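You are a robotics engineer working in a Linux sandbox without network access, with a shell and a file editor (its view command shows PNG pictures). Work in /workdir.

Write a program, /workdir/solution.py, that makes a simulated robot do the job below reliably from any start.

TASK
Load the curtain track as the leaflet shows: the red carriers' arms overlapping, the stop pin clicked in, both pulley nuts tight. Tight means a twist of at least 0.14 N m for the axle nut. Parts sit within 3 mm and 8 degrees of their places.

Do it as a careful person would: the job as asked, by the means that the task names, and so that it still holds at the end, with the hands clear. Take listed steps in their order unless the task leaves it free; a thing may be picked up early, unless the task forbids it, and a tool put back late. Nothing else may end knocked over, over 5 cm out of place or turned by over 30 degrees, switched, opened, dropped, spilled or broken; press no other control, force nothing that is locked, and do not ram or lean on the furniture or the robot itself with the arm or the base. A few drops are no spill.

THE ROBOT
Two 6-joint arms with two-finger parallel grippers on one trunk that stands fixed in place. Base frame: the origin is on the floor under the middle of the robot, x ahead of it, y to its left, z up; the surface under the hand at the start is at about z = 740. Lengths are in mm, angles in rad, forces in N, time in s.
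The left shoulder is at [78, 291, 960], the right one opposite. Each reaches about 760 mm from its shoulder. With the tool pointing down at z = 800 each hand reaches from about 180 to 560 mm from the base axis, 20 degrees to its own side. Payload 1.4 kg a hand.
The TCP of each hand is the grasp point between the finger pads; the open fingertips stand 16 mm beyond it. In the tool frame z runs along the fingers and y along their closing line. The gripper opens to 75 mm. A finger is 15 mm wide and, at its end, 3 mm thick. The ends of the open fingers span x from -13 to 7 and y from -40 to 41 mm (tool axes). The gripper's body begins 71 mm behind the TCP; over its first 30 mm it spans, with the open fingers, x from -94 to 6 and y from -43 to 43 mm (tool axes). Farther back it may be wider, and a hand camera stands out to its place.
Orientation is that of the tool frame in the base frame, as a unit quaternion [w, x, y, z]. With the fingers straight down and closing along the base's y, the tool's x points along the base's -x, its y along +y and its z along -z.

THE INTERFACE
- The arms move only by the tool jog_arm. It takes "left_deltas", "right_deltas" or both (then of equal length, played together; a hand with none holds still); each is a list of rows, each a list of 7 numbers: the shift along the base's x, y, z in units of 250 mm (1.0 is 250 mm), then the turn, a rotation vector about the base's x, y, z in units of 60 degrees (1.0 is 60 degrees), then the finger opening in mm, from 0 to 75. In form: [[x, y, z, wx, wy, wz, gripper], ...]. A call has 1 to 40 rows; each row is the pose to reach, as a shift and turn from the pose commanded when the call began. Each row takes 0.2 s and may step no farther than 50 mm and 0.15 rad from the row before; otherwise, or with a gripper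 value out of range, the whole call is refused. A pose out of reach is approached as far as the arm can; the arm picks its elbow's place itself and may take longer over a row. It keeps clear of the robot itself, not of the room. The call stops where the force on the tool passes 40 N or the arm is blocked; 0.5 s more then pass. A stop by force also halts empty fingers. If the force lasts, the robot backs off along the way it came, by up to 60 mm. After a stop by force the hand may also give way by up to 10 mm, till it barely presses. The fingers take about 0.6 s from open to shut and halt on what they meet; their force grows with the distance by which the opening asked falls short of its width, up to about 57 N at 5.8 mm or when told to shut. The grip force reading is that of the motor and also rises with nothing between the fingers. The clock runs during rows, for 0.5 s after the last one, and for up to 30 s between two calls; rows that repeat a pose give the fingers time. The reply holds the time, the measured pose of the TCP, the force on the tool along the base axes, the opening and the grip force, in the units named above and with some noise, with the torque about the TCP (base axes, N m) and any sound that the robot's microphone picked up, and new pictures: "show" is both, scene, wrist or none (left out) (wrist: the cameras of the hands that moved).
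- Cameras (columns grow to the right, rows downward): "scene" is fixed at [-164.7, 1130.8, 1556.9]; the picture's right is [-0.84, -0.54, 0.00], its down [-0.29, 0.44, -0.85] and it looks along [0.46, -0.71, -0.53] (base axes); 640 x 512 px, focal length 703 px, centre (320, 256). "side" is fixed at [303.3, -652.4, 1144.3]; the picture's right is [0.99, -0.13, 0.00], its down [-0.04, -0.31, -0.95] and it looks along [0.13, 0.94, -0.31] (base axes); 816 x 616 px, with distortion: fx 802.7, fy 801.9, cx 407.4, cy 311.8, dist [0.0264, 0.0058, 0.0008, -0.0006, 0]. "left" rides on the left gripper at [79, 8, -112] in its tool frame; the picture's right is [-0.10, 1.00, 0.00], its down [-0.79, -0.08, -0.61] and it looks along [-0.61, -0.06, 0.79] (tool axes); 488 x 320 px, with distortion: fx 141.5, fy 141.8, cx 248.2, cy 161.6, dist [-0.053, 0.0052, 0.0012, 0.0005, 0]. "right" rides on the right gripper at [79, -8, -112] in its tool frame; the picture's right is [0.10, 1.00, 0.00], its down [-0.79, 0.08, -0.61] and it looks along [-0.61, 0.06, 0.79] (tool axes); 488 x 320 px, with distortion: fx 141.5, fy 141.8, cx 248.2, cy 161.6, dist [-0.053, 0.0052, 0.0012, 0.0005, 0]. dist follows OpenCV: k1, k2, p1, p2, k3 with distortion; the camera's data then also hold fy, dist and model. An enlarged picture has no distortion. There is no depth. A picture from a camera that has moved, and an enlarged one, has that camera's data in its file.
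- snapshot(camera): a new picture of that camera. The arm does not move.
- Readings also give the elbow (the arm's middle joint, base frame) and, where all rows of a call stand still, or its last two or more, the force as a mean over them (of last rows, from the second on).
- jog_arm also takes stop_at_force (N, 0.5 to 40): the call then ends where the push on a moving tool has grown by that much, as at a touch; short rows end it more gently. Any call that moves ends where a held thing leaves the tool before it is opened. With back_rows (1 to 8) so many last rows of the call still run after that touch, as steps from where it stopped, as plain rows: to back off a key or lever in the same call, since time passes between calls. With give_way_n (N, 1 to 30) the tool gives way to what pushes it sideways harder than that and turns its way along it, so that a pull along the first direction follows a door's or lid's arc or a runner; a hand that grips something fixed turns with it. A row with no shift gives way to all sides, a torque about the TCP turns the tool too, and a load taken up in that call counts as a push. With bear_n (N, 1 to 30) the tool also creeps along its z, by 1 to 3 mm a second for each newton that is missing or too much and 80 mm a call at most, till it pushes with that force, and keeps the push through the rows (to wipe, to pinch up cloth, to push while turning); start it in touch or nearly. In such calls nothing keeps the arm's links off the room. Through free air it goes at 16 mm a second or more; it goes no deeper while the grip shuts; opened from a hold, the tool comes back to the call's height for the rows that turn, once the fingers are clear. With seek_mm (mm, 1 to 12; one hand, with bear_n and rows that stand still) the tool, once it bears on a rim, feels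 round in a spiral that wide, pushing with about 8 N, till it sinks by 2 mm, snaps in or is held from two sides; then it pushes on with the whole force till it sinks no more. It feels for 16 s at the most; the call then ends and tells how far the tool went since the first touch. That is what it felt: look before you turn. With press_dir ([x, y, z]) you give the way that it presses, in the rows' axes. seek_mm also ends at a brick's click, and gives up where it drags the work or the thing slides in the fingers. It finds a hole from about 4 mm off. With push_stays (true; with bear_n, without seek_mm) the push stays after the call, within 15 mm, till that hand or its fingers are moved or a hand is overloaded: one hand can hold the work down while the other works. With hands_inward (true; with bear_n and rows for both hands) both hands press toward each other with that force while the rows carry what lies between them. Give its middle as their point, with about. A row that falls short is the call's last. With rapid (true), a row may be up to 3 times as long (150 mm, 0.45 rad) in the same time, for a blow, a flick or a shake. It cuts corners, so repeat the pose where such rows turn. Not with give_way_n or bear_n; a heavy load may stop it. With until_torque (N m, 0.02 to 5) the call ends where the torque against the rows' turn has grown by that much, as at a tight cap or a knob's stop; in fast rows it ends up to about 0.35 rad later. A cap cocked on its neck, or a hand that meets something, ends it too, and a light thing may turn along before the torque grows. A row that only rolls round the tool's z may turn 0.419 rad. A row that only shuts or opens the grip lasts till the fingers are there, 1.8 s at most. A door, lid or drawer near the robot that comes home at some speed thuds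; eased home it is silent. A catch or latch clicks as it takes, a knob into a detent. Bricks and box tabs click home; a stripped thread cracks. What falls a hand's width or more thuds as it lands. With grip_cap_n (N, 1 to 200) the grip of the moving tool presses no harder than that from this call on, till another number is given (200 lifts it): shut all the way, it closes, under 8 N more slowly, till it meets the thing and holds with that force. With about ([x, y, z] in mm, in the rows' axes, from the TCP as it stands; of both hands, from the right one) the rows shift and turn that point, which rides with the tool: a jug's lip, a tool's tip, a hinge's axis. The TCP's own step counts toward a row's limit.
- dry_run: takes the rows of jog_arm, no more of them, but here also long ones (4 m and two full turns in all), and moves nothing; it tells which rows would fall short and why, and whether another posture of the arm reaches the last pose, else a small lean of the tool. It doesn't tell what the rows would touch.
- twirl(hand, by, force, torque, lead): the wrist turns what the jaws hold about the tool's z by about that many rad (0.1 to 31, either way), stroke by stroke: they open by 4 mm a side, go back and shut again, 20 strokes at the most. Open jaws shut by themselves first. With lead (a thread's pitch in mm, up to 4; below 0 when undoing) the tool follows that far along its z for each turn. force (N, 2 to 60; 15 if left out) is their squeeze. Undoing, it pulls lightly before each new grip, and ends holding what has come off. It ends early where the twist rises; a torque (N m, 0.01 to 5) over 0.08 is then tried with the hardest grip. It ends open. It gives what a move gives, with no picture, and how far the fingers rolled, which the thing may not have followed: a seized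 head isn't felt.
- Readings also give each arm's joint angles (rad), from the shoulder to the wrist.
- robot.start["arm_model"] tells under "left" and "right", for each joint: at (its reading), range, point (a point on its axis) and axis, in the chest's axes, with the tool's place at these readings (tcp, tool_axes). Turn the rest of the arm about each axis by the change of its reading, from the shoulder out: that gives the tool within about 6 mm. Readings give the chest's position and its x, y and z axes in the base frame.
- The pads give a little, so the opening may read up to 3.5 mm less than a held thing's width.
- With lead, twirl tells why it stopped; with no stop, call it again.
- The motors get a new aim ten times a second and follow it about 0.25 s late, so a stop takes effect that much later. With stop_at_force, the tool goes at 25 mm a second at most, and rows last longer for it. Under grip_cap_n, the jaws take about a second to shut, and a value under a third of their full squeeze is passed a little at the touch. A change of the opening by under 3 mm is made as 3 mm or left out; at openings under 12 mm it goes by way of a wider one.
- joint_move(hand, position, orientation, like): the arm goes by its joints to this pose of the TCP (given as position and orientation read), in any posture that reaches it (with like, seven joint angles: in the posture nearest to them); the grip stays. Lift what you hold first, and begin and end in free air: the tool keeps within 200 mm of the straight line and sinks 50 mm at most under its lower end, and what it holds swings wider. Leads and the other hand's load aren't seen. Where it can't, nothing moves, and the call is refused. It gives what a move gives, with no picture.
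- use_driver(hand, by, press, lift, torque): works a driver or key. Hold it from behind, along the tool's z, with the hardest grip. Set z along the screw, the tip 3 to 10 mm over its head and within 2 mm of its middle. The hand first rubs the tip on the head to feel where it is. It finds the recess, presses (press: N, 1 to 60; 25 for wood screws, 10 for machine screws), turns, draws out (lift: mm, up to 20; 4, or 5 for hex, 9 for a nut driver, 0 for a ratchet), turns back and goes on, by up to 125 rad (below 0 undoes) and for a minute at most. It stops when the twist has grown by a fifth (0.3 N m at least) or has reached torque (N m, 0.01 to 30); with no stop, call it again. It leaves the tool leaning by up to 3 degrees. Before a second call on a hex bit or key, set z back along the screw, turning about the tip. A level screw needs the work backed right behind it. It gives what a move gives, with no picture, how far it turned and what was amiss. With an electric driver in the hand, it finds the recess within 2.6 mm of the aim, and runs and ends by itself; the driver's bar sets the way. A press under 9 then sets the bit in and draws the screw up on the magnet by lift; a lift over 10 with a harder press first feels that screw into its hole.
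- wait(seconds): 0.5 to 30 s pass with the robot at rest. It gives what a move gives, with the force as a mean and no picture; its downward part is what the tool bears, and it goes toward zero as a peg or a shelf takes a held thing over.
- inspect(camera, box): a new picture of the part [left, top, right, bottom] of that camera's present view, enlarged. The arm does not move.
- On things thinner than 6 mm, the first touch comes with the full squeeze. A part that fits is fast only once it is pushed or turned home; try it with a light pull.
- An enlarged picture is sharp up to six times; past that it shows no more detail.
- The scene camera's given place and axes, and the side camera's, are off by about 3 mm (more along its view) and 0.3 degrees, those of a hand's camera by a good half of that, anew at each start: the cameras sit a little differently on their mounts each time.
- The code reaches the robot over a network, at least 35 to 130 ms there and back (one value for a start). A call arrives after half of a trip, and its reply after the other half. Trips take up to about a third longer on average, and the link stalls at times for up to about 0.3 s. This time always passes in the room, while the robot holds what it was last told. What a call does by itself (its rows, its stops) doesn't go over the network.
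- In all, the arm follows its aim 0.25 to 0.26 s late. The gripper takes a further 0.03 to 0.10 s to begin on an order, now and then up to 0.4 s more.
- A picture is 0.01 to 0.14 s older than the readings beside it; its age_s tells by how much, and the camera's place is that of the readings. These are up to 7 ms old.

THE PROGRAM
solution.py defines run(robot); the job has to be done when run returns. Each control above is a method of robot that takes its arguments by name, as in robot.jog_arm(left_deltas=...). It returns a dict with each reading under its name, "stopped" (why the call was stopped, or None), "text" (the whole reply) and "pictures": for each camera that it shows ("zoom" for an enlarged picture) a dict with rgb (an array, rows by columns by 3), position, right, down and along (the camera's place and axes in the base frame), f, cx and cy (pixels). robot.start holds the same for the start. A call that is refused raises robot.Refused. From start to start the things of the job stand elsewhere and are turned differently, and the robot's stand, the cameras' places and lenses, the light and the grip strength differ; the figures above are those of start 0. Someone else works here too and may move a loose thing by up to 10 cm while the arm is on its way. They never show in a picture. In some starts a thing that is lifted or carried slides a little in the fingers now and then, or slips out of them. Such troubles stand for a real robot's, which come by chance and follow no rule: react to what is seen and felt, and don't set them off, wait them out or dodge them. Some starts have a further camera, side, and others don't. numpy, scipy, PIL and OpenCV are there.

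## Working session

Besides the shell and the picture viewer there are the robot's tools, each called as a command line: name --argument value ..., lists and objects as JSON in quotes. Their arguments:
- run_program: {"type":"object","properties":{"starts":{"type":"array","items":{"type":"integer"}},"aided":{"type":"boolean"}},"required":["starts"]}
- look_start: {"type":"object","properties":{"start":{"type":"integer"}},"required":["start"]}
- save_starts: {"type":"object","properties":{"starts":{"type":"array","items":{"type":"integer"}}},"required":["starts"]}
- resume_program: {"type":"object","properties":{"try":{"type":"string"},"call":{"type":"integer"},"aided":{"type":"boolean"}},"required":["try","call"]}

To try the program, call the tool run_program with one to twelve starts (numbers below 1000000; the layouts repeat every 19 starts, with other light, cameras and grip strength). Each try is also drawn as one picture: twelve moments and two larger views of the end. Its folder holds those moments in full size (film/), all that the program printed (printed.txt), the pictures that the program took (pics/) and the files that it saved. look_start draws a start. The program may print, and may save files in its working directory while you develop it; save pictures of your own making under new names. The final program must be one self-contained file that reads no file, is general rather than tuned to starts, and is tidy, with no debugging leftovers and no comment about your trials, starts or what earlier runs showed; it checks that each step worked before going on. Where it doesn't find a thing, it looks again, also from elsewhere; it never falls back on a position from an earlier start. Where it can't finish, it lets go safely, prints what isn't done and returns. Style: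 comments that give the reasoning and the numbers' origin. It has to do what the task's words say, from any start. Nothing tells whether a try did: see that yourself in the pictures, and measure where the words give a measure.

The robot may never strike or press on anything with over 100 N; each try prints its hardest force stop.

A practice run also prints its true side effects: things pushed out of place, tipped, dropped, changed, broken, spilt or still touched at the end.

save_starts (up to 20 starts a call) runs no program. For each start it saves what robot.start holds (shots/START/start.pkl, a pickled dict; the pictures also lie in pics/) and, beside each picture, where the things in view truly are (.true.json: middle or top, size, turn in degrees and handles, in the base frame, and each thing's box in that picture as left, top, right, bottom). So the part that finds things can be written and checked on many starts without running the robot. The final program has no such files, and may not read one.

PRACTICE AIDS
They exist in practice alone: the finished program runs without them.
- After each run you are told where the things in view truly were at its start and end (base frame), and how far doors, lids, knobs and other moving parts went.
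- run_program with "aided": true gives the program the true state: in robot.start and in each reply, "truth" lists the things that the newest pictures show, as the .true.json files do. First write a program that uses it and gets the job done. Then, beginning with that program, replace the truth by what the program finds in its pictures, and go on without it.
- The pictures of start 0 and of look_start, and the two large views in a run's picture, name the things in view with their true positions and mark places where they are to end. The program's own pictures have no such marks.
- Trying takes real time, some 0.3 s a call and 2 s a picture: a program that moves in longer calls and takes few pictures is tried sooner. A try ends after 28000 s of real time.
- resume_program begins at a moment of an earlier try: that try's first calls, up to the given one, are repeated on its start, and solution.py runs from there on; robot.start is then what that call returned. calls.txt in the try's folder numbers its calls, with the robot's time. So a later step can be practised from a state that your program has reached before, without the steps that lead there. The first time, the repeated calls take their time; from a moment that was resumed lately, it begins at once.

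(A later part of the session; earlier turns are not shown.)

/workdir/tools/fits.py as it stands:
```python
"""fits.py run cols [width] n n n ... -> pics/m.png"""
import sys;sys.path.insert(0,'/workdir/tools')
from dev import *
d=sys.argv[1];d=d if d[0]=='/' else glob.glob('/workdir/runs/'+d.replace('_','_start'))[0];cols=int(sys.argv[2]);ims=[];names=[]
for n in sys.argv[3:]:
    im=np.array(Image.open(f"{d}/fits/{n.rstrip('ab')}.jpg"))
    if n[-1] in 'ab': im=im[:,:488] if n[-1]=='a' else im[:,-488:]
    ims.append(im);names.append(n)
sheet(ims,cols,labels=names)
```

```bash
cd /workdir && cat src/70_job.py src/90_run.py; cat tools/harness.py; cat /tmp/r4.py; cat tools/seg.sh
```

```text
# ---------------------------------------------------------------------------------------------
# The steps of the leaflet
# ---------------------------------------------------------------------------------------------

class Assembly(Handling):
    LEAN, PIN_LEAN = 38, 50  # degrees; the arms do not reach the track with less
    FRONT = -75.0       # in the track's x: a pulley's radius before its wooden feet
    EYE_GAP = 6.5       # so open, a finger stands midway between two eyes
    RUNNER_GAP = 0.7    # between the runners, measured on the leaflet's view from above
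    PITCH = 1.25        # M8
    TWIST = 0.25        # N m: the 0.14 asked for, plus the up to 0.11 that a loose nut reads from joint friction

    def holding(self, part, x, y, z, heading=0.0, pitch=0.0):
        """The hand's pose that has its part upright at this place on the track, the hand so headed."""
        closing = part.in_hand[1, :2]  # the fingers' closing line in the part's axes
        own = np.arctan2(-closing[0], closing[1])
        if part.kind in RUNNERS:
            own = np.pi * round(own / np.pi)
        return self.on_track(x, y, z) @ pose(turn=(pitch, 0, 0)) @ upright(0, 0, 0, heading * DEG - own) @ inv(part.in_hand)

    def line_up(self, part, x, y, z, heading, tolerance):
        """Brings a held part to a place close by, in the air or in light touch, till the camera shows it there."""
        arm = part.holder
        arm.move(self.holding(part, x, y, z, heading), speed=30)
        for _ in range(3):
            arm.aim(self.holding(part, x, y, z, heading), (0.8 * tolerance, 0.8 * tolerance, 3), part.in_hand[:3, 3])
            if abs(self.look(part)[:2] - (x, y)).max() < tolerance:
                break

    def carry(self, part, x, y, z, heading, tolerance):
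        """Carries a held part to just above a place on the track.

        The way leads along the track's front: what fell under or behind it would be out of reach.
        """
        arm, (from_x, from_y, _) = part.holder, self.place_of(part)
        if from_y > 0 and abs(y - from_y) > 120:
            for corner in (from_y, y) if from_x > self.FRONT else (y,):
                self.travel(arm, arm.nearest(self.holding(part, self.FRONT, corner, 70, heading)))
        self.travel(arm, self.holding(part, x, y, z + 15, heading))
        self.look(part)
        self.line_up(part, x, y, z + 5, heading, tolerance)

    def fitted(self, kind, place):
        return next((part for part in self.parts if part.kind is kind and part.place == place), None)

    def over(self, part, heading, lean, height):
        """The hand's pose for a part that is in or on the track, so far above where it would grip."""
        return self.on_track(*self.place_of(part) + (0, 0, height)) @ part.kind.grip(heading, lean)

    def examine(self, arm, part, heading, lean, gap):
        """Measures a part that is in or on the track, from above it; gives its place."""
        self.make_room(arm)
        self.travel(arm, self.over(part, heading, lean, self.HOVER), opening=part.kind.width + gap)
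        believed, (doubt, axis) = part.T, (IN_CHANNEL, 1) if part.kind in RUNNERS else (ON_AXIS, 2)
        for slid in (0, -7, 7, -14, 14):
            part.T = shifted(believed, slid * self.track[:3, axis])
            if self.sight_part(arm, part, doubt, 6):
                return self.place_of(part)
        part.T = believed
        if part.kind not in RUNNERS:  # it must have fallen off, and so will be searched for
            self.parts.remove(part)
        raise Failure(f"the {part.kind.name} is not to be seen on the track")

    def take_again(self, arm, part, heading, lean, gap):
        self.examine(arm, part, heading, lean, gap)
        arm.aim(self.over(part, heading, lean, 28), (1.5, 0.8, 4))
        arm.move(self.over(part, heading, lean, 0), speed=30)
        self.grasp(arm, part, part.kind.width)
        self.look(part)

    # Gliders and carriers

    def load_runner(self, kind, headings, place):
        """Stands a glider or carrier on the ledge and slides it down the channel to its place."""
        arm, part = self.left, self.fitted(kind, place)
        if not part:
            part = self.fetch(arm, kind, headings, self.LEAN + np.array([0, -4, 4]))
            start = -part.shape.high[1] - 5
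            self.carry(part, 0, start, FLOOR_Z, 0, tolerance=2)
            self.line_up(part, 0, start, FLOOR_Z - 1.5, 0, tolerance=1.4)
            arm.move(self.holding(part, 0, start + 22, FLOOR_Z - 2), speed=20)
            if self.look(part)[1] < start + 11:
                arm.move(self.holding(part, 0, start, FLOOR_Z), speed=30)
                raise Failure(f"the {kind.name} caught on the track's mouth")
            part.place = place
        if part.holder:
            self.slide(part)
        self.check_runner(part)

    def slide(self, part):
        """Slides a held runner along the channel and leaves it at its place.

        Pushed by its tall eye, the foot tips and wedges under the lips; so it is held half way up its
        play of 1.5 mm and tilted a little the other way. Short moves keep a jam harmless.
        """
        arm = part.holder

        def riding(y, way):
            return self.holding(part, 0, y, FLOOR_Z + 1.3, pitch=way * 0.4 / (part.shape.high[1] - 3))

        y = self.place_of(part)[1]
        for count in range(24):
            way, rest = np.sign(part.place - y), abs(part.place - y)
            if rest < 0.9:
                break
            goal = y + way * min(40 if y > 15 else 20, rest)
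            if rest > 5:
                arm.move(riding(goal, way), speed=50 if rest > 40 else 30)
            else:
                arm.aim(shifted(arm.hand, (goal - y) * self.track[:3, 1]), (3, 0.6, 3), part.in_hand[:3, 3])
            y = self.place_of(part)[1]
            jammed = abs(goal - y) > 10
            if jammed:
                note("JAM")  # DEV
                arm.move(riding(self.look(part)[1] - 5 * way, way), speed=30)
            if jammed or rest < 80 or count % 2:
                y = self.look(part)[1]
        self.release(part, self.on_track(0, y, FLOOR_Z, yaw_of(inv(self.track) @ part.pose)), self.EYE_GAP)

    def check_runner(self, part):
        """Measures where a runner stands in the channel, and takes it again if it is not well within 3 mm."""
        for limit in (1.5, 1.5, 2.2):
            y = self.examine(self.left, part, 0, self.LEAN, self.EYE_GAP)[1]
            note("FINAL", part.place, self.place_of(part) - (0, part.place, 0))  # DEV
            if abs(y - part.place) < limit:
                return
            self.take_again(self.left, part, 0, self.LEAN, self.EYE_GAP)
            self.slide(part)
        raise Failure(f"the {part.kind.name} does not stay at its place")

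    def check_runners(self):
        for part in sorted((part for part in self.parts if part.kind in RUNNERS), key=lambda p: -p.place):
            if part.holder:
                self.slide(part)
            self.check_runner(part)

    # The stop pin

    def pin_heading(self):
        """The fingers have to close across the track, as the pin's head all but touches the last glider."""
        home = self.on_track(0, PIN_HOLE_Y, PIN_HOME_Z)
        return next((h for h in (70, 65, 60, 55) if self.reaches(self.right, home @ PINS.grip(h, self.PIN_LEAN))), 50)

    def insert_pin(self, heading):
        """Lowers the pin through the slot, a little short of its hole so as to pass the last glider's eye."""
        arm, short = self.right, PIN_HOLE_Y - 3
        part = self.fetch(arm, PINS, ANY_HEADING, [self.PIN_LEAN])
        self.carry(part, 0, short - 3, LIP_Z, heading, tolerance=1.2)
        self.line_up(part, 0, short, LIP_Z - 2, heading, tolerance=1.2)
        aside = 0.0
        for _ in range(3):
            arm.move(self.holding(part, aside, short, FLOOR_Z + 7, heading), speed=25)
            x, _, z = self.look(part)
            if z < LIP_Z - 5:
                part.place = PIN_HOLE_Y
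                return part
            aside = -2 * np.sign(x)  # the slot leaves 1 mm a side; a tip that sits on one lip is drawn off it
        raise Failure("the pin did not pass the slot")

    def press_pin(self, part, heading):
        """Bears down on the pin, harder each time, till its catch gives way and it jumps home by 7 mm."""
        arm, y = part.holder, PIN_HOLE_Y - 0.5  # under load the hand creeps ahead
        arm.fingers(0, 200)
        z = min(self.place_of(part)[2], FLOOR_Z + 4)  # from here down the catch resists
        for _ in range(3):
            self.line_up(part, 0, y, z, heading, tolerance=1.2)
            arm.move(self.holding(part, 0, y, z - 3, heading), speed=20)
            if abs(self.look(part)[:2] - (0, y)).max() < 1.7:
                break
        unloaded = copy.deepcopy(arm.calibration)
        try:
            for force in range(4, 36, 4):  # the catch takes up to about 25 N; calls stop at 40
                arm.move(self.holding(part, 0, y, self.place_of(part)[2] - 1, heading), speed=20, down=force)
                if self.look(part)[2] < PIN_HOME_Z + 1.5 and ("snap" in arm.heard or force > 25):
                    break
            z = self.place_of(part)[2]
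        finally:
            arm.calibration = unloaded  # what it has learned meanwhile is how the links bend
        arm.move(self.holding(part, 0, y, z, heading), speed=20)
        self.release(part, self.on_track(0, PIN_HOLE_Y, z), gap=10)

    def fit_pin(self):
        arm, heading = self.right, self.pin_heading()
        part = self.fitted(PINS, PIN_HOLE_Y) or self.insert_pin(heading)
        if not part.holder:
            self.take_again(arm, part, heading, self.PIN_LEAN, gap=10)
        self.press_pin(part, heading)
        if self.examine(arm, part, heading, self.PIN_LEAN, gap=10)[2] > PIN_HOME_Z + 1.1:
            raise Failure("the pin has not clicked in")
        note("PIN", self.place_of(part))  # DEV

    # Pulleys and nuts

    def headings_at(self, kind, y, z):
        """The first and the last heading from which the left hand can hold a part on this axle."""
        good = [h for h in range(-50, 60, 5)
                if self.left.joints_for(self.on_track(AXLE_X, y, z) @ kind.grip(h, self.LEAN), spare=1.5) is not None]
        if not good:
            raise Failure("the axle is out of reach")
        return max(good), min(good)

    def fit_pulley(self, y):
        """Lowers a pulley over the thin stud, centres it anew, and lowers it over the axle's shoulder."""
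        arm, part, heading = self.left, self.fitted(PULLEYS, y), np.mean(self.headings_at(PULLEYS, y, FLOOR_Z))
        if not part:
            part = self.fetch(arm, PULLEYS, ANY_HEADING, [self.LEAN])
            self.carry(part, AXLE_X, y, STUD_TOP_Z, heading, tolerance=1.5)
        elif not part.holder:
            self.take_again(arm, part, heading, self.LEAN, gap=12)
        self.line_up(part, AXLE_X, y, SHOULDER_Z - 1, heading, tolerance=1.0)
        if self.place_of(part)[2] > STUD_TOP_Z - 3:
            raise Failure("the pulley did not go over the stud")
        part.place = y
        arm.move(self.holding(part, AXLE_X, y, FLOOR_Z, heading), speed=25)
        self.release(part, self.on_track(AXLE_X, y, FLOOR_Z), gap=12)
        if self.examine(arm, part, heading, self.LEAN, gap=12)[2] > FLOOR_Z + 2:
            raise Failure("the pulley is not down on its axle")
        note("PULLEY", self.place_of(part))  # DEV

    def start_nut(self, y):
        """Centres a nut on its stud's tip, where it drops on by 4 mm, and turns it under a light push."""
        arm = self.left
        part = self.fetch(arm, NUTS, ANY_HEADING, [self.LEAN])
        first, last = self.headings_at(NUTS, y, STUD_TOP_Z)
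        middle = (first + last) / 2
        self.carry(part, AXLE_X, y, STUD_TOP_Z + 1, middle, tolerance=1.0)
        for _ in range(4):
            self.line_up(part, AXLE_X, y, STUD_TOP_Z - 2.5, middle, tolerance=1.2)
            if abs(self.place_of(part)[:2] - (AXLE_X, y)).max() < 1.2:
                break
            self.line_up(part, AXLE_X, y, STUD_TOP_Z + 6, middle, tolerance=1.0)
        arm.move(self.holding(part, AXLE_X, y, STUD_TOP_Z - 4, middle - 20), speed=60, down=4)
        z = self.look(part)[2]
        if z > STUD_TOP_Z - 3:
            raise Failure("the nut did not catch its thread")
        part.holder, part.place, part.T = None, y, self.on_track(AXLE_X, y, z)
        arm.fingers(NUTS.width + 12)
        return part

    def stroke(self, part, first, last):
        """Grips a nut anew and turns it from one heading to another; True if that has made it tight."""
        arm = self.left

        def grip():  # deeper than on the table, as long as the pulley leaves room for the fingertips
            return self.over(part, first, self.LEAN, np.clip(SHOULDER_Z - self.place_of(part)[2], -2, 0))

        arm.move(grip())
        if not self.sight_part(arm, part, ON_AXIS, 6):
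            raise Failure("the nut is not between the fingers")
        arm.aim(grip(), (1.8, 2, 1.5), tries=5)
        self.pinch(arm, part, NUTS.width, 40)
        # Near its seat the nut is turned in steps of 6 degrees, and the twist is read after each.
        seating = self.place_of(part)[2] < SHOULDER_Z + self.PITCH / 2
        axle, start, twists = self.on_track(AXLE_X, part.place, 0), arm.hand, []
        for angle in np.linspace(0, last - first, 2 + seating * (first - last) // 6)[1:]:
            arm.move(axle @ upright(0, 0, 0, angle * DEG) @ inv(axle) @ start, down=2)
            twists.append(arm.torque[2])
            tight = sum(twist > self.TWIST for twist in twists) == 2
            if tight:
                break
        note("STROKE", np.array(twists) * 100, self.place_of(part)[2])  # DEV
        arm.fingers(NUTS.width + 12)
        return tight

    def fit_nut(self, y):
        """Runs a nut down stroke by stroke; the hand has to lean here, so its wrist alone cannot turn it."""
        part = self.fitted(NUTS, y) or self.start_nut(y)
        first, last = self.headings_at(NUTS, y, SHOULDER_Z)
        for heading in (last, first):  # this also calibrates the arm at both ends of the stroke
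            self.examine(self.left, part, heading, self.LEAN, gap=12)
        turns = 1.5 * (STUD_TOP_Z - SHOULDER_Z) / self.PITCH
        if not any(self.stroke(part, first, last) for _ in range(int(turns * 360 / (first - last)))):
            raise Failure("the nut does not come tight")

    def plan(self):
        """The leaflet's steps, each as what it is called, a method and its arguments."""
        todo, edge = [], CHANNEL_LENGTH
        # The second carrier goes in turned round, so that the two arms point at each other and overlap.
        train = [(GLIDERS, (0, 180))] * 4 + [(CARRIERS, (0,)), (CARRIERS, (180,))] + [(GLIDERS, (0, 180))] * 4
        for number, (kind, headings) in enumerate(train, 1):
            half = kind.shape.high[1]
            edge -= self.RUNNER_GAP + 2 * half
            todo.append((f"runner {number} (a {kind.name})", self.load_runner, kind, headings, edge + half))
        todo += [("stop pin", self.fit_pin), ("runners' places behind the pin", self.check_runners)]
        todo += [(f"pulley {number}", self.fit_pulley, y) for number, y in enumerate(AXLE_YS, 1)]
        todo += [(f"axle nut {number}", self.fit_nut, y) for number, y in enumerate(AXLE_YS, 1)]
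        return [("finding the track", self.begin), *todo, ("last check of the runners' places", self.check_runners)]

    def begin(self):
        for arm in self.arms:
            arm.move(self.rest(arm))
        self.find_track()

    def attempt(self, what, step, *arguments):
        """Tries a step several times; each one goes on from wherever the part then is."""
        note("STEP", what)  # DEV
        for _ in range(6):
            try:
                self.check_hands()
                step(*arguments)
                return True
            except (Failure, self.robot.Refused) as trouble:
                print(f"{what}: {trouble}")
                note("FAILURE", trouble)  # DEV
        return False

    def check_hands(self):
        """Forgets a part that has left the fingers, and opens fingers that were shut in vain."""
        for arm in self.arms:
            arm.synchronise()
            part = self.held_by(arm)
            if part:
                arm.fingers(0, self.HOLD)
                if arm.opening < 3:
                    self.parts.remove(part)
            if not self.held_by(arm) and arm.asked_opening == 0:
                arm.fingers(min(75, arm.opening + 8))

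    def leave(self, arm):
        """Sets down what a hand still holds and takes the hand away."""
        part = self.held_by(arm)
        if part and part.place is None:
            self.set_down(part, part.kind.headings)
        elif part:
            self.release(part, part.pose, self.EYE_GAP)
        if self.track is not None:
            self.park(arm)


def run(robot):
    job = Assembly(robot)
    todo = job.plan()
    try:
        while todo and job.attempt(*todo[0]):
            todo.pop(0)
    finally:
        for arm in job.arms:
            job.attempt(f"clearing the {arm.side} hand", job.leave, arm)
        print("Not done: " + ", ".join(step[0] for step in todo) if todo else "The curtain track is loaded.")


# ---- development harness ----
import os, pickle, time, traceback
_S = dict(n=0, t=0.0, log=[], k=0, t0=time.time(), dir='.')
def _fmt(a):
    if isinstance(a, (float, np.floating)): return '%.2f' % a
    if isinstance(a, np.ndarray) and a.ndim == 1: return '[' + ' '.join('%.1f' % x for x in a) + ']'
    return str(a)
def note(*a, fit=None, view=None):
    name = ''
    if fit is not None or view is not None:
        os.makedirs(_S['dir'] + '/fits', exist_ok=True); ims = []
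        for o in getattr(fit, 'outlines', []):
            im = o.view.rgb.astype(np.uint8).copy(); w = o.misses(fit.T, 1)[1]
            for p, ww in zip(o.view.project(apply(fit.T, o.points)), w):
                cv2.circle(im, tuple(int(x) for x in np.round(p * 16)), 8, (255, 0, 255) if ww > .3 else (0, 255, 255), -1, cv2.LINE_AA, 4)
            ims.append(im)
        if view is not None: ims.append(view.rgb.astype(np.uint8))
        if ims:
            _S['k'] += 1; name = '#%d' % _S['k']
            h = max(i.shape[0] for i in ims)
            cv2.imwrite('%s/fits/%d.jpg' % (_S['dir'], _S['k']), np.hstack([np.pad(i, ((0, h - i.shape[0]), (0, 0), (0, 0)))[::-1 if i.shape[0] < 400 else 1, ::-1 if i.shape[0] < 400 else 1] for i in ims])[..., ::-1])
    with open(_S['dir'] + '/dev.txt', 'a') as f: print('%d %.0fs' % (_S['n'], _S['t']), *map(_fmt, a), name, file=f)
class _Robot:
    def __init__(s, r): s.__dict__.update(r=r, start=r.start, Refused=r.Refused)
    def __getattr__(s, n):
        if n.startswith('__'): raise AttributeError(n)
        def call(**k):
            _freeze(); _S['n'] += 1
            try: r = getattr(s.r, n)(**k)
            except s.Refused as e:
                _S['log'].append((n, k, str(e))); note('REFUSED', n, e); raise
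            _S['t'] = r.get('time', _S['t']); _S['last'] = r
            _S['log'].append((n, k, {**r, 'pictures': {c: {**p, 'rgb': None} for c, p in r.get('pictures', {}).items()}}))
            extra = [l for l in r['text'].splitlines() if not l.startswith(('time', 'left_', 'right_', 'chest', 'left joints', 'right joints'))]
            if n in ('jog_arm', 'joint_move') and extra and k.get('show') is None: note('TEXT', ' | '.join(extra)[:400])
            return r
        return call
_SHAPES = {k: v for k, v in globals().items() if isinstance(v, (Shape, Kind))}
import io
def _freeze():
    class P(pickle.Pickler):
        def persistent_id(s, o):
            if isinstance(o, _Robot): return 'robot'
            if isinstance(o, type) and globals().get(o.__name__) is o and o.__module__ == Shape.__module__: return o.__name__
            if isinstance(o, (Shape, Kind)): return next(k for k, v in _SHAPES.items() if v is o)
            if isinstance(o, np.ndarray) and o.size > 20000: return 'DEG'
    if 'job' in _S:
        f = io.BytesIO(); P(f).dump(_S['job']); _S.setdefault('states', {})[_S['n']] = f.getvalue()
def restore(run, n, robot):
    class U(pickle.Unpickler):
        def persistent_load(s, k): return robot if k == 'robot' else globals()[k]
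    _S['job'] = U(io.BytesIO(pickle.load(open('/workdir/runs/%s/states.pkl' % run, 'rb'))[n])).load(); _S['n'] = n
    return _S['job']
_init = Bench.__init__
def _init2(s, *a): _init(s, *a); _S['job'] = s
Bench.__init__ = _init2
_run = run
def run(robot):
    cv2.setNumThreads(1)
    _S['log'].append(('start', {}, robot.start))
    try: _run(_Robot(robot))
    except Exception:
        note(traceback.format_exc()); print(traceback.format_exc()[-200:])
    finally:
        note('END real %.0f cpu %.0f' % (time.time() - _S['t0'], time.process_time()))
        if _S['dir'] == '.': pickle.dump(_S['log'], open('log.pkl', 'wb')); pickle.dump(_S.get('moves'), open('moves.pkl', 'wb')); _freeze(); pickle.dump(_S.get('states'), open('states.pkl', 'wb'))
for _n in ('tighten_nut',):
    if not hasattr(Assembly, _n): setattr(Assembly, _n, None)

_run0 = run
def run(robot):
    rng = np.random.default_rng(int(robot.start["left_position"][1] * 10))
    send, done = Arm.send, []
    def slip(arm, rows, openings=None, **k):
        job = _S["job"]; part = job.held_by(arm)
        if part and part.place is None and openings is None and len(rows) > 1 and not part.fallen:
            key = sum(p.place is not None for p in job.parts)
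            x, y, z = job.place_of(part)
            up = z > {PINS: 60, NUTS: 68, PULLEYS: 68}.get(part.kind, 42) or z < 10
            if up and key not in done and rng.random() < (0.13 if part.kind is GLIDERS else 0.27):
                done.append(key); i = rng.integers(1 + len(rows) // 3, len(rows) + 1)
                send(arm, rows[:i], [0] * (i - 1) + [part.kind.width + 8])
                note("INJECT", part.kind.name, job.place_of(part))
                part.holder = None; job.parts.remove(part)
                if z > 10 and job.place_of(part)[0] > -30: arm.move(above(arm.hand, 30))
                arm.fingers(0, 20)
                raise Failure("slip")
        send(arm, rows, openings, **k)
    Arm.send = slip
    _run0(robot)
#!/bin/bash
# seg.sh 026_55 from to [exclude]
awk -v a=$2 -v b=$3 '$1>=a && $1<=b' /workdir/runs/${1/_/_start}/dev.txt | grep -v "${4:-sight\|held}" | cut -d' ' -f1,3- | cut -c1-100
```

```bash
cd /workdir && cat src/30_vision.py src/35_detect.py; ls src tools
```

```text
# ---------------------------------------------------------------------------------------------
# Pictures, and fitting shapes to their edges
# ---------------------------------------------------------------------------------------------

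class View:
    """A picture with its lens data and the pose T that the camera is believed to have had."""

    def __init__(self, picture):
        self.rgb = np.asarray(picture["rgb"], np.float32)
        self.size = np.array(self.rgb.shape[1::-1])
        self.focal = np.array([picture["f"], picture.get("fy", picture["f"])], float)
        # The camera's data count from the picture's corner, arrays from the first pixel's middle.
        self.centre = np.array([picture["cx"], picture["cy"]], float) - 0.5
        self.dist = picture.get("dist")
        self.T = pose(picture["position"])
        axes = np.array([picture["right"], picture["down"], picture["along"]], float).T
        self.T[:3, :3] = Rotation.from_matrix(axes).as_matrix()

    @property
    def eye(self):
        return self.T[:3, 3]

    def project(self, points):
        local = (np.asarray(points, float) - self.eye) @ self.T[:3, :3]
        flat = np.clip(local[..., :2] / np.maximum(local[..., 2:], 1e-3), -4, 4)
        if self.dist is not None:
            k1, k2, p1, p2, k3 = self.dist
            x, y = flat[..., 0], flat[..., 1]
            r2 = x * x + y * y
            gain = 1 + r2 * (k1 + r2 * (k2 + r2 * k3))
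            flat = np.stack([x * gain + 2 * p1 * x * y + p2 * (r2 + 2 * x * x),
                             y * gain + p1 * (r2 + 2 * y * y) + 2 * p2 * x * y], -1)
        return flat * self.focal + self.centre

    def holds(self, pixels, margin=2):
        return ((pixels >= margin) & (pixels <= self.size - 1 - margin)).all(-1)


def sample(image, pixels):
    """The image's values at a two-dimensional array of pixel places."""
    return cv2.remap(image, pixels.astype(np.float32), None, cv2.INTER_LINEAR, borderMode=cv2.BORDER_REPLICATE)


class Outline:
    """Points on those edges of a posed shape that must show in a view, `spacing` pixels apart."""

    def __init__(self, view, shape, T, others=(), spacing=4.0):
        self.view = view
        ends = shape.edges
        to_eye = apply(inv(T), view.eye) - ends[:, 0]
        front = (ends[:, 2:] * to_eye[:, None]).sum(2) > 0
        shows = np.where(shape.smooth, front[:, 0] ^ front[:, 1], front.any(1))[shape.edge_of]
        edge, begin, span = shape.edge_of[shows], shape.begin[shows], shape.span[shows]
        a = view.project(apply(T, shape.on_edges(edge, begin)))
        b = view.project(apply(T, shape.on_edges(edge, begin + span)))
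        length = np.linalg.norm(b - a, axis=1) * (view.holds(a) | view.holds(b))
        total = np.r_[0, np.cumsum(length)]
        marks = np.arange(spacing / 2, total[-1], spacing)
        piece = np.searchsorted(total, marks) - 1
        edge, share = edge[piece], begin[piece] + span[piece] * (marks - total[piece]) / length[piece]
        points, tangents = shape.on_edges(edge, share), unit(ends[edge, 1] - ends[edge, 0])

        # A ray is cast just to either side: an edge shows if nothing hides it and its sides differ.
        to_point = apply(T, points) - view.eye
        distance = np.linalg.norm(to_point, axis=1)
        aside = 0.06 * unit(np.cross(to_point, tangents @ T[:3, :3].T))
        hits = cast([(shape, T), *others], view.eye, unit(np.r_[to_point - aside, to_point + aside]))
        depth, normal, paint, _ = (np.stack(np.split(h, 2)) for h in hits)
        step = abs(depth[0] - depth[1]) > 3
        differ = step | (paint[0] != paint[1]) | ((normal[0] * normal[1]).sum(1) < 0.6) | (edge >= shape.first_hole)
        keep = differ & (depth.min(0) > distance - 1.2) & view.holds(view.project(to_point + view.eye))
        self.edge, self.share = edge[keep], share[keep]
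        self.points, self.tangents, self.paints = points[keep], tangents[keep], paint[:, keep]
        self.place(T)

    def __len__(self):
        return len(self.points)

    def place(self, T):
        self.pixels = self.view.project(apply(T, self.points))
        self.along = unit(self.view.project(apply(T, self.points + 0.05 * self.tangents)) - self.pixels)
        self.across = np.c_[-self.along[:, 1], self.along[:, 0]]

    def find_edges(self, reach):
        """Notes the strongest changes of colour within `reach` pixels across each point."""
        offsets = np.arange(-np.ceil(reach) - 1.5, np.ceil(reach) + 1.6, 0.5)
        line = self.pixels[:, None] + offsets[:, None] * self.across[:, None]
        profile = np.mean([sample(self.view.rgb, line + s * self.along[:, None]) for s in (-1.5, -0.5, 0.5, 1.5)], 0)
        change = np.linalg.norm(profile[:, 3:] - profile[:, :-3], axis=2) / 1.5
        before, here, after = change[:, :-2], change[:, 1:-1], change[:, 2:]
        strength = np.where((here > before) & (here >= after), here, 0)
        place = offsets[1:-4] + 0.75 + 0.25 * (after - before) / np.maximum(2 * here - before - after, 1e-6)
        best = np.argsort(-strength, axis=1)[:, :4]
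        strength = np.take_along_axis(strength, best, 1)
        self.found = np.where(strength > 0, np.take_along_axis(place, best, 1), 0)
        # Grain makes up to about 4 grey levels a pixel; a faint edge beside a strong one is its halo.
        self.trust = np.clip((strength - 4) / 10, 0, 1) * np.sqrt(strength / (strength[:, :1] + 1e-6))

    def misses(self, T, scale):
        """For a pose: how far each point is from its likeliest edge, and that match's weight."""
        moved = ((self.view.project(apply(T, self.points)) - self.pixels) * self.across).sum(1)
        miss = self.found - moved[:, None]
        weight = self.trust * np.exp(-0.5 * (miss / scale) ** 2)
        rows, best = np.arange(len(miss)), weight.argmax(1)
        return miss[rows, best], weight[rows, best]

    def slopes(self, T):
        """Pixels across the edge for each small shift and turn of the shape in its own axes."""
        by_shift = np.stack([((self.view.project(apply(T, self.points + d)) - self.pixels) * self.across).sum(1)
                             for d in 0.01 * np.eye(3)], 1) / 0.01
        return np.c_[by_shift, np.cross(self.points, by_shift)]


def along_table(T, doubt):
    """Doubts along and about the table's axes as a covariance in the axes of a pose."""
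    own = np.kron(np.eye(2), T[:3, :3].T) * doubt
    return own @ own.T


class Fit:
    """The pose near a guess at which a shape's edges lie on the edges of the pictures.

    `doubt` is the guess's standard deviation (three shifts, three turns, in the shape's axes) or
    its covariance; `scales` are the tolerances of the rounds in pixels, from coarse to fine.
    """

    def __init__(self, views, shape, guess, doubt, others=(), scales=(4, 2, 1, 0.7), start=None, spacing=4.0):
        doubt = np.asarray(doubt, float)
        prior = np.linalg.inv(doubt) if doubt.ndim == 2 else np.diag(doubt ** -2.0)
        self.T = guess if start is None else start
        self.information, self.support, self.count = np.zeros((6, 6)), 0.0, 0
        for round_, scale in enumerate(scales):
            if round_ in (0, len(scales) - 2):
                self.outlines = [o for o in (Outline(v, shape, self.T, others, spacing) for v in views) if len(o)]
            if not self.outlines:
                return
            for outline in self.outlines:
                outline.place(self.T)
                outline.find_edges(2.5 * scale + 1)
            slopes = np.concatenate([o.slopes(self.T) for o in self.outlines])
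            for _ in range(6):
                miss, weight = np.concatenate([o.misses(self.T, scale) for o in self.outlines], 1)
                # Neighbouring points share their errors, so each counts for a fraction only.
                weighted = slopes.T * weight / (2 * scale) ** 2
                self.information = weighted @ slopes
                pull = weighted @ miss - prior @ to_six(inv(guess) @ self.T)
                self.T = self.T @ from_six(np.linalg.solve(self.information + prior, pull))
            self.support, self.count = weight.mean(), len(weight)


def search(view, shape, poses, reach, blur, others=(), keep=3):
    """Slides each pose's outline across the picture by up to `reach` pixels; gives the best poses."""
    soft = cv2.GaussianBlur(view.rgb, (0, 0), blur)
    gain = np.hypot(blur, 0.8) / 8
    by_x, by_y = cv2.Sobel(soft, -1, 1, 0) * gain, cv2.Sobel(soft, -1, 0, 1) * gain
    # One map of edge strength for each of 12 directions; capped, so that faint edges count too.
    whole = np.sqrt((by_x ** 2 + by_y ** 2).sum(2))
    maps = []
    for angle in np.arange(12) * np.pi / 12:
        across = np.linalg.norm(by_x * np.cos(angle) + by_y * np.sin(angle), axis=2)
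        maps.append((across / (whole + 1e-3)) ** 4 * whole / (whole + 8))
    maps = np.pad(np.array(maps, np.float32), ((0, 0), (1, 1), (1, 1)), constant_values=0.2)
    slides = grid(steps(reach, blur), steps(reach, blur))
    results = []
    for T in poses:
        outline = Outline(view, shape, T, others, spacing=3 * blur)
        if len(outline) < 8:
            continue
        which = np.round(np.arctan2(outline.across[:, 1], outline.across[:, 0]) * 12 / np.pi).astype(int) % 12
        at = np.clip(np.round(outline.pixels + slides[:, None]).astype(int) + 1, 0, view.size + 1)
        score = maps[which, at[..., 1], at[..., 0]].mean(1)
        depth = np.median(apply(inv(view.T) @ T, outline.points)[:, 2])
        for _ in range(2):
            best = score.argmax()
            results.append((score[best], shifted(T, view.T[:3, :2] @ (slides[best] / view.focal) * depth)))
            score[np.linalg.norm(slides - slides[best], axis=1) < 4 * blur] = 0
    return [T for _, T in sorted(results, key=lambda r: -r[0])[:keep]]


def enlarged(robot, camera, view, points, margin):
    """A new picture of the part of a camera's view that holds the points, at most six times enlarged."""
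    pixels = np.clip(view.project(points), 0, view.size)
    low, high = pixels.min(0) - margin, pixels.max(0) + margin
    half = np.clip(((high - low) / view.size).max(), 1 / 6, 0.9) * view.size / 2
    middle = np.clip((low + high) / 2, half, view.size - half)
    return View(robot.inspect(camera=camera, box=np.r_[middle - half, middle + half].tolist())["pictures"]["zoom"])


def locate(views, shape, guesses, doubt, reach, others=(), tries=2):
    """Searches the first view within `reach` mm of the guesses and fits the best finds to all views."""
    view = views[0]
    distance = np.linalg.norm(apply(guesses[0], shape.skeleton) - view.eye, axis=1).min()
    reach *= view.focal[0] / distance
    blur = np.clip(reach / 25, 1.5, 4)
    starts = search(view, shape, guesses, reach, blur, others, keep=tries) or guesses[:1]
    fits = [Fit(views, shape, guesses[0], doubt, others, (1.6 * blur, 2, 1.3, 0.9), start) for start in starts]
    return max(fits, key=lambda fit: fit.support)


# ---------------------------------------------------------------------------------------------
# Spotting the loose parts by their colour
# ---------------------------------------------------------------------------------------------

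# Ranges of log(red / green) and log(blue / green), counted from the table's own, which takes out the
# camera's colour cast. Brass glares, so its range runs up to white.
BARE = 0
COLOURS = {BARE: ((-0.04, 0.035), (-0.07, 0.045)), WHITE: ((0.06, 0.18), (-0.04, 0.13)),
           RED: ((0.45, 2), (-0.2, 0.3)), BLUE: ((-1, 0), (0.3, 2)),
           BRASS: ((0.06, 0.55), (-2, 0.14)), ORANGE: ((0.4, 1.3), (-1.5, -0.12))}


class Chart:
    """A view of the table, sorted by colour, in which things that are known already are blanked out."""

    def __init__(self, view, spots, known, hands):
        self.view, self.known = view, list(known)
        self.free = np.ones(view.rgb.shape[:2], np.uint8)
        for body in known + hands:
            self.blank(body)
        levels = np.log(cv2.GaussianBlur(view.rgb, (0, 0), 0.7) + 6)
        self.chroma = levels[..., [0, 2]] - levels[..., 1:2]
        self.chroma -= np.median(self.at(self.chroma, spots)[self.at(self.free, spots) > 0], axis=0)

    def blank(self, body):
        shape, T = body
        for solid in shape.solids:
            corners = apply(T, solid.rings.reshape(-1, 3))
            if apply(inv(self.view.T), corners)[:, 2].min() > 0:
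                hull = cv2.convexHull(np.round(self.view.project(corners)).astype(np.int32))
                cv2.fillConvexPoly(self.free, hull, 0)
                cv2.polylines(self.free, [hull], True, 0, 2)

    def at(self, image, points):
        """The image's values where the points show; zero outside it."""
        pixels = np.clip(np.round(self.view.project(points)).astype(int), -1, self.view.size)
        return np.pad(image, [(0, 1), (0, 1)] + [(0, 0)] * (image.ndim - 2))[pixels[..., 1], pixels[..., 0]]

    def shows(self, paint):
        low, high = np.array(COLOURS[paint]).T
        return ((self.chroma > low) & (self.chroma < high)).all(2).astype(np.float32)

    def evidence(self, paint, points):
        """Its own colour speaks for a thing, bare table against it; anything else may be hiding it."""
        return self.at(self.shows(paint) * self.free - 2 * self.shows(BARE), points)


def candidates(shape, charts, spots, yaws, tilt):
    """Yields (support, pose) where the colours suggest this shape, upright or tipped over about its y."""
    paint = shape.solids[-1].paint
    probes = np.concatenate([s.centre + 0.7 * (s.rings[:, ::s.rings.shape[1] // 4].reshape(-1, 3) - s.centre)
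                             for s in shape.solids if s.paint == paint and s.crisp])
    rest = shape.resting((0, tilt, 0))
    rest = shifted(rest, apply(rest, (0, 0, shape.high[2] / 2)) * (-1, -1, 0))
    top = apply(rest, (0, 0, shape.high[2] - 4))
    crown = circle(max(7, abs(top[0])), top[2], corners=8)
    spots = spots[sum(c.evidence(paint, spots[:, None] + crown).max(1) for c in charts) > 0]
    # The leaflet and the floor may be as pale as a glider, but they have no bare table round them.
    ring = spots[:, None] + circle(30, 0, corners=12)
    foreign = (sum(c.at(c.free, ring) for c in charts) > 0) & (sum(c.at(c.shows(BARE), ring) for c in charts) == 0)
    spots = spots[foreign.mean(1) < 0.45]
    doubt = [5, 5, 1, 0.1, 0.1, 0.3] if tilt else [5, 5, 1, 0.004, 0.004, 0.3]
    nudges = np.array([0, 20, -20, 180] if tilt else [0, 30, -30, 60, -60, 90])[:len(yaws)] * DEG
    for _ in range(40):
        if not len(spots):
            return
        points = spots[:, None, None] + np.array([apply(upright(0, 0, 0, yaw) @ rest, probes) for yaw in yaws])
        votes = np.array([chart.evidence(paint, points).mean(2) for chart in charts])
        where, turn = np.unravel_index(votes.sum(0).argmax(), votes.shape[1:])
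        if votes[:, where, turn].sum() < 0.5:
            return
        place = spots[where]
        witnesses = [charts[i] for i in np.argsort(-votes[:, where, turn])[:3] if votes[i, where, turn] > 0]
        guesses = [upright(*place, yaws[turn] + nudge) @ rest for nudge in nudges]
        fit = max((Fit([chart.view for chart in witnesses], shape, guess, along_table(guess, doubt),
                       witnesses[0].known, (4, 2.5, 1.6, 1.2, 0.9), spacing=3) for guess in guesses),
                  key=lambda f: f.support)
        note("spot", paint, fit.T[:3, 3], yaw_of(fit.T) / DEG, tilt / DEG, tilt_of(fit.T) / DEG, votes[:, where, turn].sum(), fit.support)  # DEV
        near_miss = 0.3 < fit.support <= 0.5
        spots = spots[np.linalg.norm(spots - place, axis=1) > (8 if near_miss else 20)]
        if fit.support > 0.5:
            yield fit.support, fit.T if tilt else upright(*fit.T[:2, 3], place[2], yaw_of(fit.T))


def spot(shape, count, charts, searches):
    """The poses of up to `count` things of this shape; each search is (spots, yaws, tilt).

    A thing taken for lying on its wrong side fits with up to 0.55, so weak finds have to wait till last.
    """
    found, weak = [], []

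    def accept(T):
        if len(found) < count and clearance(shape, T, [(shape, U) for U in found]) > -3:
            found.append(T)
            for chart in charts:
                chart.blank((shape, T))
                chart.known.append((shape, T))

    for support, T in (find for where in searches if count for find in candidates(shape, charts, *where)):
        if support > 0.62:
            accept(T)
        else:
            weak.append((support, T))
        if len(found) == count:
            break
    for _, T in sorted(weak, key=lambda find: -find[0]):
        accept(T)
    return found
src:
10_geom.py
20_shapes.py
30_vision.py
35_detect.py
40_arm.py
50_bench.py
60_handling.py
70_job.py
90_run.py

tools:
base0.py
cases.py
dev.py
ed.py
fake.py
fitfinger.py
fits.py
harness.py
kin.py
mont.py
replay.py
seg.sh
shapes.py
smoke.py
summ.py
tracks.pkl
tri.py
```

```bash
cd /workdir && for s in 57 62 65 66 67 71; do echo == $s; grep -n "INJECT\|FAILURE\|REFUSED\|Error" runs/034_start$s/dev.txt | cut -d: -f2- | cut -c1-130 | head -24; done; grep -A30 Traceback runs/034_start71/dev.txt | cut -c1-150 | head -50
```

```text
== 57
104 142s INJECT glider [-0.6 -19.6 47.1] 
105 144s FAILURE slip 
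181 257s FAILURE the glider caught on the track's mouth 
186 260s FAILURE there is no place to set the glider down 
191 264s FAILURE there is no place to set the glider down 
196 268s FAILURE there is no place to set the glider down 
201 272s FAILURE there is no place to set the glider down 
204 276s FAILURE there is no place to set the glider down 
207 279s FAILURE there is no place to set the glider down 
210 282s FAILURE there is no place to set the glider down 
213 285s FAILURE there is no place to set the glider down 
216 289s FAILURE there is no place to set the glider down 
219 292s FAILURE there is no place to set the glider down 
== 62
38 61s INJECT glider [-161.4 113.1 67.9] 
39 64s FAILURE slip 
246 308s INJECT glider [-1.0 -22.0 62.0] 
247 311s FAILURE slip 
333 430s INJECT carrier [-174.8 206.7 53.0] 
334 432s FAILURE slip 
641 847s INJECT glider [-77.5 -60.6 69.8] 
642 850s FAILURE slip 
763 1024s FAILURE a glider is no longer where it was 
789 1081s FAILURE a glider is no longer where it was 
815 1140s FAILURE a glider is no longer where it was 
837 1172s FAILURE no glider is to be seen 
863 1242s FAILURE a glider is no longer where it was 
889 1302s FAILURE a glider is no longer where it was 
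== 65
129 147s INJECT glider [0.4 -21.8 48.1] 
130 149s FAILURE slip 
233 279s FAILURE the glider caught on the track's mouth 
390 441s FAILURE the left arm cannot follow its path 
406 459s INJECT glider [11.3 -25.1 69.1] 
408 463s FAILURE slip 
504 572s INJECT carrier [-64.2 249.6 1.8] 
505 574s FAILURE slip 
604 684s INJECT carrier [-0.6 -27.9 39.7] 
605 686s FAILURE slip 
628 721s FAILURE no carrier is to be seen 
863 949s FAILURE a glider is no longer where it was 
885 983s FAILURE no glider is to be seen 
907 1044s FAILURE no hand can take the glider where it is 
909 1075s FAILURE no hand can take the glider where it is 
911 1086s FAILURE no hand can take the glider where it is 
913 1097s FAILURE no hand can take the glider where it is 
== 66
118 160s INJECT glider [-1.2 -19.5 40.2] 
119 162s FAILURE slip 
182 258s REFUSED joint_move it found no way there; nothing moved 
182 258s FAILURE it found no way there; nothing moved 
183 258s REFUSED joint_move it found no way there; nothing moved 
183 258s FAILURE it found no way there; nothing moved 
184 258s REFUSED joint_move it found no way there; nothing moved 
184 258s FAILURE it found no way there; nothing moved 
185 258s REFUSED joint_move it found no way there; nothing moved 
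185 258s FAILURE it found no way there; nothing moved 
186 258s REFUSED joint_move it found no way there; nothing moved 
186 258s FAILURE it found no way there; nothing moved 
187 258s REFUSED joint_move it found no way there; nothing moved 
187 258s FAILURE it found no way there; nothing moved 
188 258s REFUSED joint_move it found no way there; nothing moved 
188 258s FAILURE it found no way there; nothing moved 
189 258s REFUSED joint_move it found no way there; nothing moved 
189 258s FAILURE it found no way there; nothing moved 
190 258s REFUSED joint_move it found no way there; nothing moved 
190 258s FAILURE it found no way there; nothing moved 
191 258s REFUSED joint_move it found no way there; nothing moved 
191 258s FAILURE it found no way there; nothing moved 
192 258s REFUSED joint_move it found no way there; nothing moved 
192 258s FAILURE it found no way there; nothing moved 
== 67
48 72s INJECT glider [-0.4 -20.0 39.9] 
49 74s FAILURE slip 
153 185s FAILURE the glider caught on the track's mouth 
434 505s INJECT glider [-62.6 -55.7 35.6] 
435 508s FAILURE slip 
528 623s INJECT carrier [-0.4 -27.1 46.9] 
529 626s FAILURE slip 
703 840s FAILURE no hand can take the carrier where it is 
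705 859s FAILURE no hand can take the carrier where it is 
707 872s FAILURE no hand can take the carrier where it is 
709 884s FAILURE no hand can take the carrier where it is 
711 896s FAILURE no hand can take the carrier where it is 
713 906s FAILURE no hand can take the carrier where it is 
== 71
189 187s INJECT glider [-138.4 159.8 38.0] 
190 189s FAILURE slip 
291 299s INJECT glider [-34.8 7.8 69.5] 
292 302s FAILURE slip 
405 430s INJECT glider [-1.2 -20.7 44.6] 
406 432s FAILURE slip 
509 537s FAILURE the glider caught on the track's mouth 
591 616s INJECT carrier [-1.1 -27.3 48.5] 
592 618s FAILURE slip 
624 681s FAILURE the left arm cannot follow its path 
736 781s FAILURE a glider is no longer where it was 
925 1010s INJECT glider [-0.2 -21.8 51.7] 
926 1012s FAILURE slip 
1021 1146s FAILURE the left arm was stopped: stopped in row 5 (left hand): the held thing left the tool; the commanded pose is now
1126 1280s INJECT stop pin [11.4 -67.2 87.9] 
1128 1284s FAILURE slip 
1153 1325s FAILURE a stop pin is no longer where it was 
1290 1498s FAILURE the right arm was stopped: stopped in row 5 (right hand): the arm was blocked; the commanded pose is now the me
ValueError: Non-positive determinant (left-handed or null coordinate frame) in rotation matrix 0: [[ 0.15590955 -0.24474228 -0.170
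1425 1622s Traceback (most recent call last):
  File "solution.py", line 1903, in run
    try: _run(_Robot(robot))
         ~~~~^^^^^^^^^^^^^^^
  File "solution.py", line 1840, in run
    _run0(robot)
    ~~~~~^^^^^^^
  File "solution.py", line 1813, in run
    while todo and job.attempt(*todo[0]):
                   ~~~~~~~~~~~^^^^^^^^^^
  File "solution.py", line 1779, in attempt
    step(*arguments)
    ~~~~^^^^^^^^^^^^
  File "solution.py", line 1666, in fit_pin
    self.press_pin(part, heading)
    ~~~~~~~~~~~~~~^^^^^^^^^^^^^^^
  File "solution.py", line 1653, in press_pin
    if self.look(part)[2] < PIN_HOME_Z + 1.5 and ("snap" in arm.heard or force > 25):
       ~~~~~~~~~^^^^^^
  File "solution.py", line 1125, in look
    fit = self.fit_held(part, view, swing)
  File "solution.py", line 1116, in fit_held
    fit = locate([view], part.shape, guesses, doubt, 6 + swing / 8, self.bodies(but=[part]) + self.hands(),
                 tries=2 + swing // 8)
  File "solution.py", line 521, in locate
    fits = [Fit(views, shape, guesses[0], doubt, others, (1.6 * blur, 2, 1.3, 0.9), start) for start in starts]
            ~~~^^^^^^^^^^^^^^^^^^^^^^^^^^^^^^^^^^^^^^^^^^^^^^^^^^^^^^^^^^^^^^^^^^^^^^^^^^^
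  File "solution.py", line 471, in __init__
    pull = weighted @ miss - prior @ to_six(inv(guess) @ self.T)
                                     ~~~~~~^^^^^^^^^^^^^^^^^^^^^
  File "solution.py", line 49, in to_six
```

```bash
cd /workdir && tools/seg.sh 034_66 160 183 "held" | cut -c1-140; grep "^18[01] .*TEXT" runs/034_start66/dev.txt
```

```text
167   aim 7 [15.9 -10.9 44.3] [1.7 -1.5 4.7] 
169 sight left [-2.4 -1.5 -1.3 0.6 0.3 -0.1] 0.82 283 #71
169 AT [0.7 -25.5 92.9] [11.0 -3.5] -21.66 
170 TEXT left hand out of reach, approached as far as the arm can: row 4 (row 4: joint 4 at its end 
178   aim 7 [6.3 -3.7 22.4] [-6.1 3.2 11.7] 
180 sight left [-6.4 -1.9 -0.6 0.5 -1.1 -0.6] 0.82 265 #75
180 AT [-4.0 -24.3 75.4] [10.6 3.1] -5.86 
181 TEXT left hand out of reach, approached as far as the arm can: row 1 (row 1: joint 4 at its end 
182 REFUSED joint_move it found no way there; nothing moved 
182 FAILURE it found no way there; nothing moved 
183 REFUSED joint_move it found no way there; nothing moved 
183 FAILURE it found no way there; nothing moved 
181 258s TEXT left hand out of reach, approached as far as the arm can: row 1 (row 1: joint 4 at its end (1 is at the shoulder); short by 7.0 mm and 0.105 rad) 
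```

```bash
cd /workdir && tools/seg.sh 034_62 736 816 "sight\|move" | cut -c1-140 | awk '!($2=="spot" && $NF<0.45)'; tail -30 runs/034_start62/printed.txt | cut -c1-200; ls runs/034_start62
```

```text
737 part [0.8 0.1 0.1 0.0 0.0 0.3] 0.91 114 #324
737 FINAL 101.40 [0.8 0.1 40.1] 
737 STEP runner 9 (a glider) 
759 spot 4 [500.6 -46.9 755.2] -102.86 97.00 97.10 2.19 0.51 
759 TAKE right glider [596.0 -0.6 754.2] -116.89 8.84 16.00 6.00 
763 part [5.0 -11.8 -8.7 2.3 4.5 3.9] 0.38 179 #331
763 FAILURE a glider is no longer where it was 
785 TAKE right glider [500.6 -46.9 755.2] -102.86 8.62 16.00 6.00 
789 part [-1.5 -4.4 5.3 2.1 -2.5 8.0] 0.41 176 #338
789 FAILURE a glider is no longer where it was 
811 spot 4 [585.9 -7.1 755.0] -122.52 97.00 95.71 2.25 0.52 
811 spot 4 [501.8 -47.4 754.8] -101.23 97.00 97.91 2.06 0.47 
811 TAKE right glider [585.9 -7.1 755.0] -122.52 8.69 16.00 6.00 
815 part [-1.5 -4.3 5.1 2.1 -0.7 5.4] 0.42 173 #345
815 FAILURE a glider is no longer where it was 
runner 1 (a glider): slip
runner 4 (a glider): slip
runner 5 (a carrier): slip
runner 8 (a glider): slip
runner 9 (a glider): a glider is no longer where it was
runner 9 (a glider): a glider is no longer where it was
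runner 9 (a glider): a glider is no longer where it was
runner 9 (a glider): no glider is to be seen
runner 9 (a glider): a glider is no longer where it was
runner 9 (a glider): a glider is no longer where it was
Not done: runner 9 (a glider), runner 10 (a glider), stop pin, runners' places behind the pin, pulley 1, pulley 2, axle nut 1, axle nut 2, last check of the runners' places
calls.txt
dev.txt
film
film.png
fits
log.pkl
moves.pkl
pics
printed.txt
solution.py
states.pkl
```

```bash
cd /workdir && tools/seg.sh 034_66 119 167 "sight" | cut -c1-140| awk '!($2=="spot" && $NF<0.45)'; tools/seg.sh 034_62 630 680 "sight\|move" | cut -c1-140 | awk '!($2=="spot" && $NF<0.4)'; python tools/fits.py 034_62 2 331 338 345
```

```text
119   fingers 0 19.20 
119 FAILURE slip 
121   fingers 27.20 27.00 
123   move 15 [-0.6 0.3 0.9] [0.1 -1.1 -0.1] 
124   move 10 [-0.6 0.0 0.3] [-1.9 -1.0 -0.4] 
127   move 18 [0.4 -0.4 1.6] [0.3 -0.2 0.5] 
130   move 18 [0.8 -1.8 2.6] [0.0 0.7 0.2] 
131   move 7 [0.4 -0.1 -1.4] [-1.9 -0.2 -0.4] 
134   move 7 [-0.0 -1.2 -0.4] [-2.9 1.6 -1.4] 
137   move 16 [-1.0 0.1 -0.6] [-1.6 0.1 -0.3] 
140   move 16 [-0.0 -0.2 -2.4] [-1.5 -1.3 -1.1] 
142 spot 4 [577.8 34.6 780.1] -5.51 0.00 0.01 0.72 0.87 
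142 TAKE left glider [440.1 141.2 740.0] -1.55 5.58 16.00 6.00 
143   move 12 [-1.5 1.3 -0.9] [0.3 -0.3 0.5] 
145 part [0.2 0.3 0.9 -0.0 0.3 0.4] 0.86 177 #62
146   move 2 [-1.8 1.9 -2.0] [-0.5 -0.9 0.7] 
147   move 4 [-1.0 1.7 -1.2] [0.1 -0.4 0.5] 
149 part [0.3 -0.5 -0.3 0.1 -0.1 0.4] 0.80 228 #64
150   aim 1 [0.1 -0.6 0.6] [-0.1 -0.8 1.0] 
151   fingers 0 19.20 
152   move 6 [-0.1 0.2 0.9] [0.6 0.2 0.0] 
154 held [-0.1 0.2 0.4 0.2 0.1 -0.1] 0.77 192 #66
154 AT [-140.6 90.1 71.2] [-0.0 -0.2] -1.03 
155   move 4 [0.0 -0.0 0.7] [-0.3 0.1 -0.3] 
156   move 10 [19.6 -8.7 27.3] [-1.1 2.3 3.7] 
158 held [0.3 0.5 1.4 0.6 0.5 -0.2] 0.19 191 #68
158 held [-6.8 9.9 3.8 12.6 10.6 -6.7] 0.45 187 #69
158 held [-27.9 11.3 12.6 18.8 35.4 10.6] 0.64 178 #70
158 AT [-2.4 -20.7 93.8] [29.0 -11.6] 11.29 
159   move 28 [12.4 -9.4 42.5] [0.5 -1.8 4.3] 
167   aim 7 [15.9 -10.9 44.3] [1.7 -1.5 4.7] 
630   fingers 36.00 36.10 
631 TAKE left glider [500.5 -3.5 740.0] -0.05 5.31 16.00 6.00 
635 part [2.3 -0.7 0.3 -0.0 0.1 0.3] 0.89 167 #278
639 part [-0.6 0.0 0.0 -0.0 0.1 -0.1] 0.81 230 #280
639   aim 0 [-1.1 0.6 0.5] [0.5 -0.3 0.5] 
640   fingers 0 19.10 
641 INJECT glider [-77.5 -60.6 69.8] 
642   fingers 0 0.00 
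642 FAILURE slip 
644   fingers 8.00 8.00 
665 spot 4 [502.8 -47.3 754.6] -90.49 97.00 97.02 2.22 0.49 
665 TAKE left glider [458.8 -134.2 740.0] -19.74 5.45 16.00 6.00 
668 part [-0.9 -0.2 0.3 -0.1 0.0 0.0] 0.85 178 #288
672 part [-0.7 0.1 0.3 -0.1 0.1 -0.2] 0.82 234 #290
672   aim 0 [-0.1 0.6 1.2] [0.2 -0.4 -0.8] 
673   fingers 0 19.10 
676 held [0.1 -0.3 0.5 -0.3 0.1 -0.0] 0.83 191 #292
676 AT [-123.4 -190.3 71.4] [0.4 0.4] -19.79 
679 held [0.0 -0.0 -0.0 -0.0 -0.0 0.0] 0.85 192 #294
679 AT [0.5 -19.7 52.7] [0.1 -0.1] 0.09 
680   aim 0 [0.1 -0.0 -1.1] [-2.4 1.1 0.3] 
```

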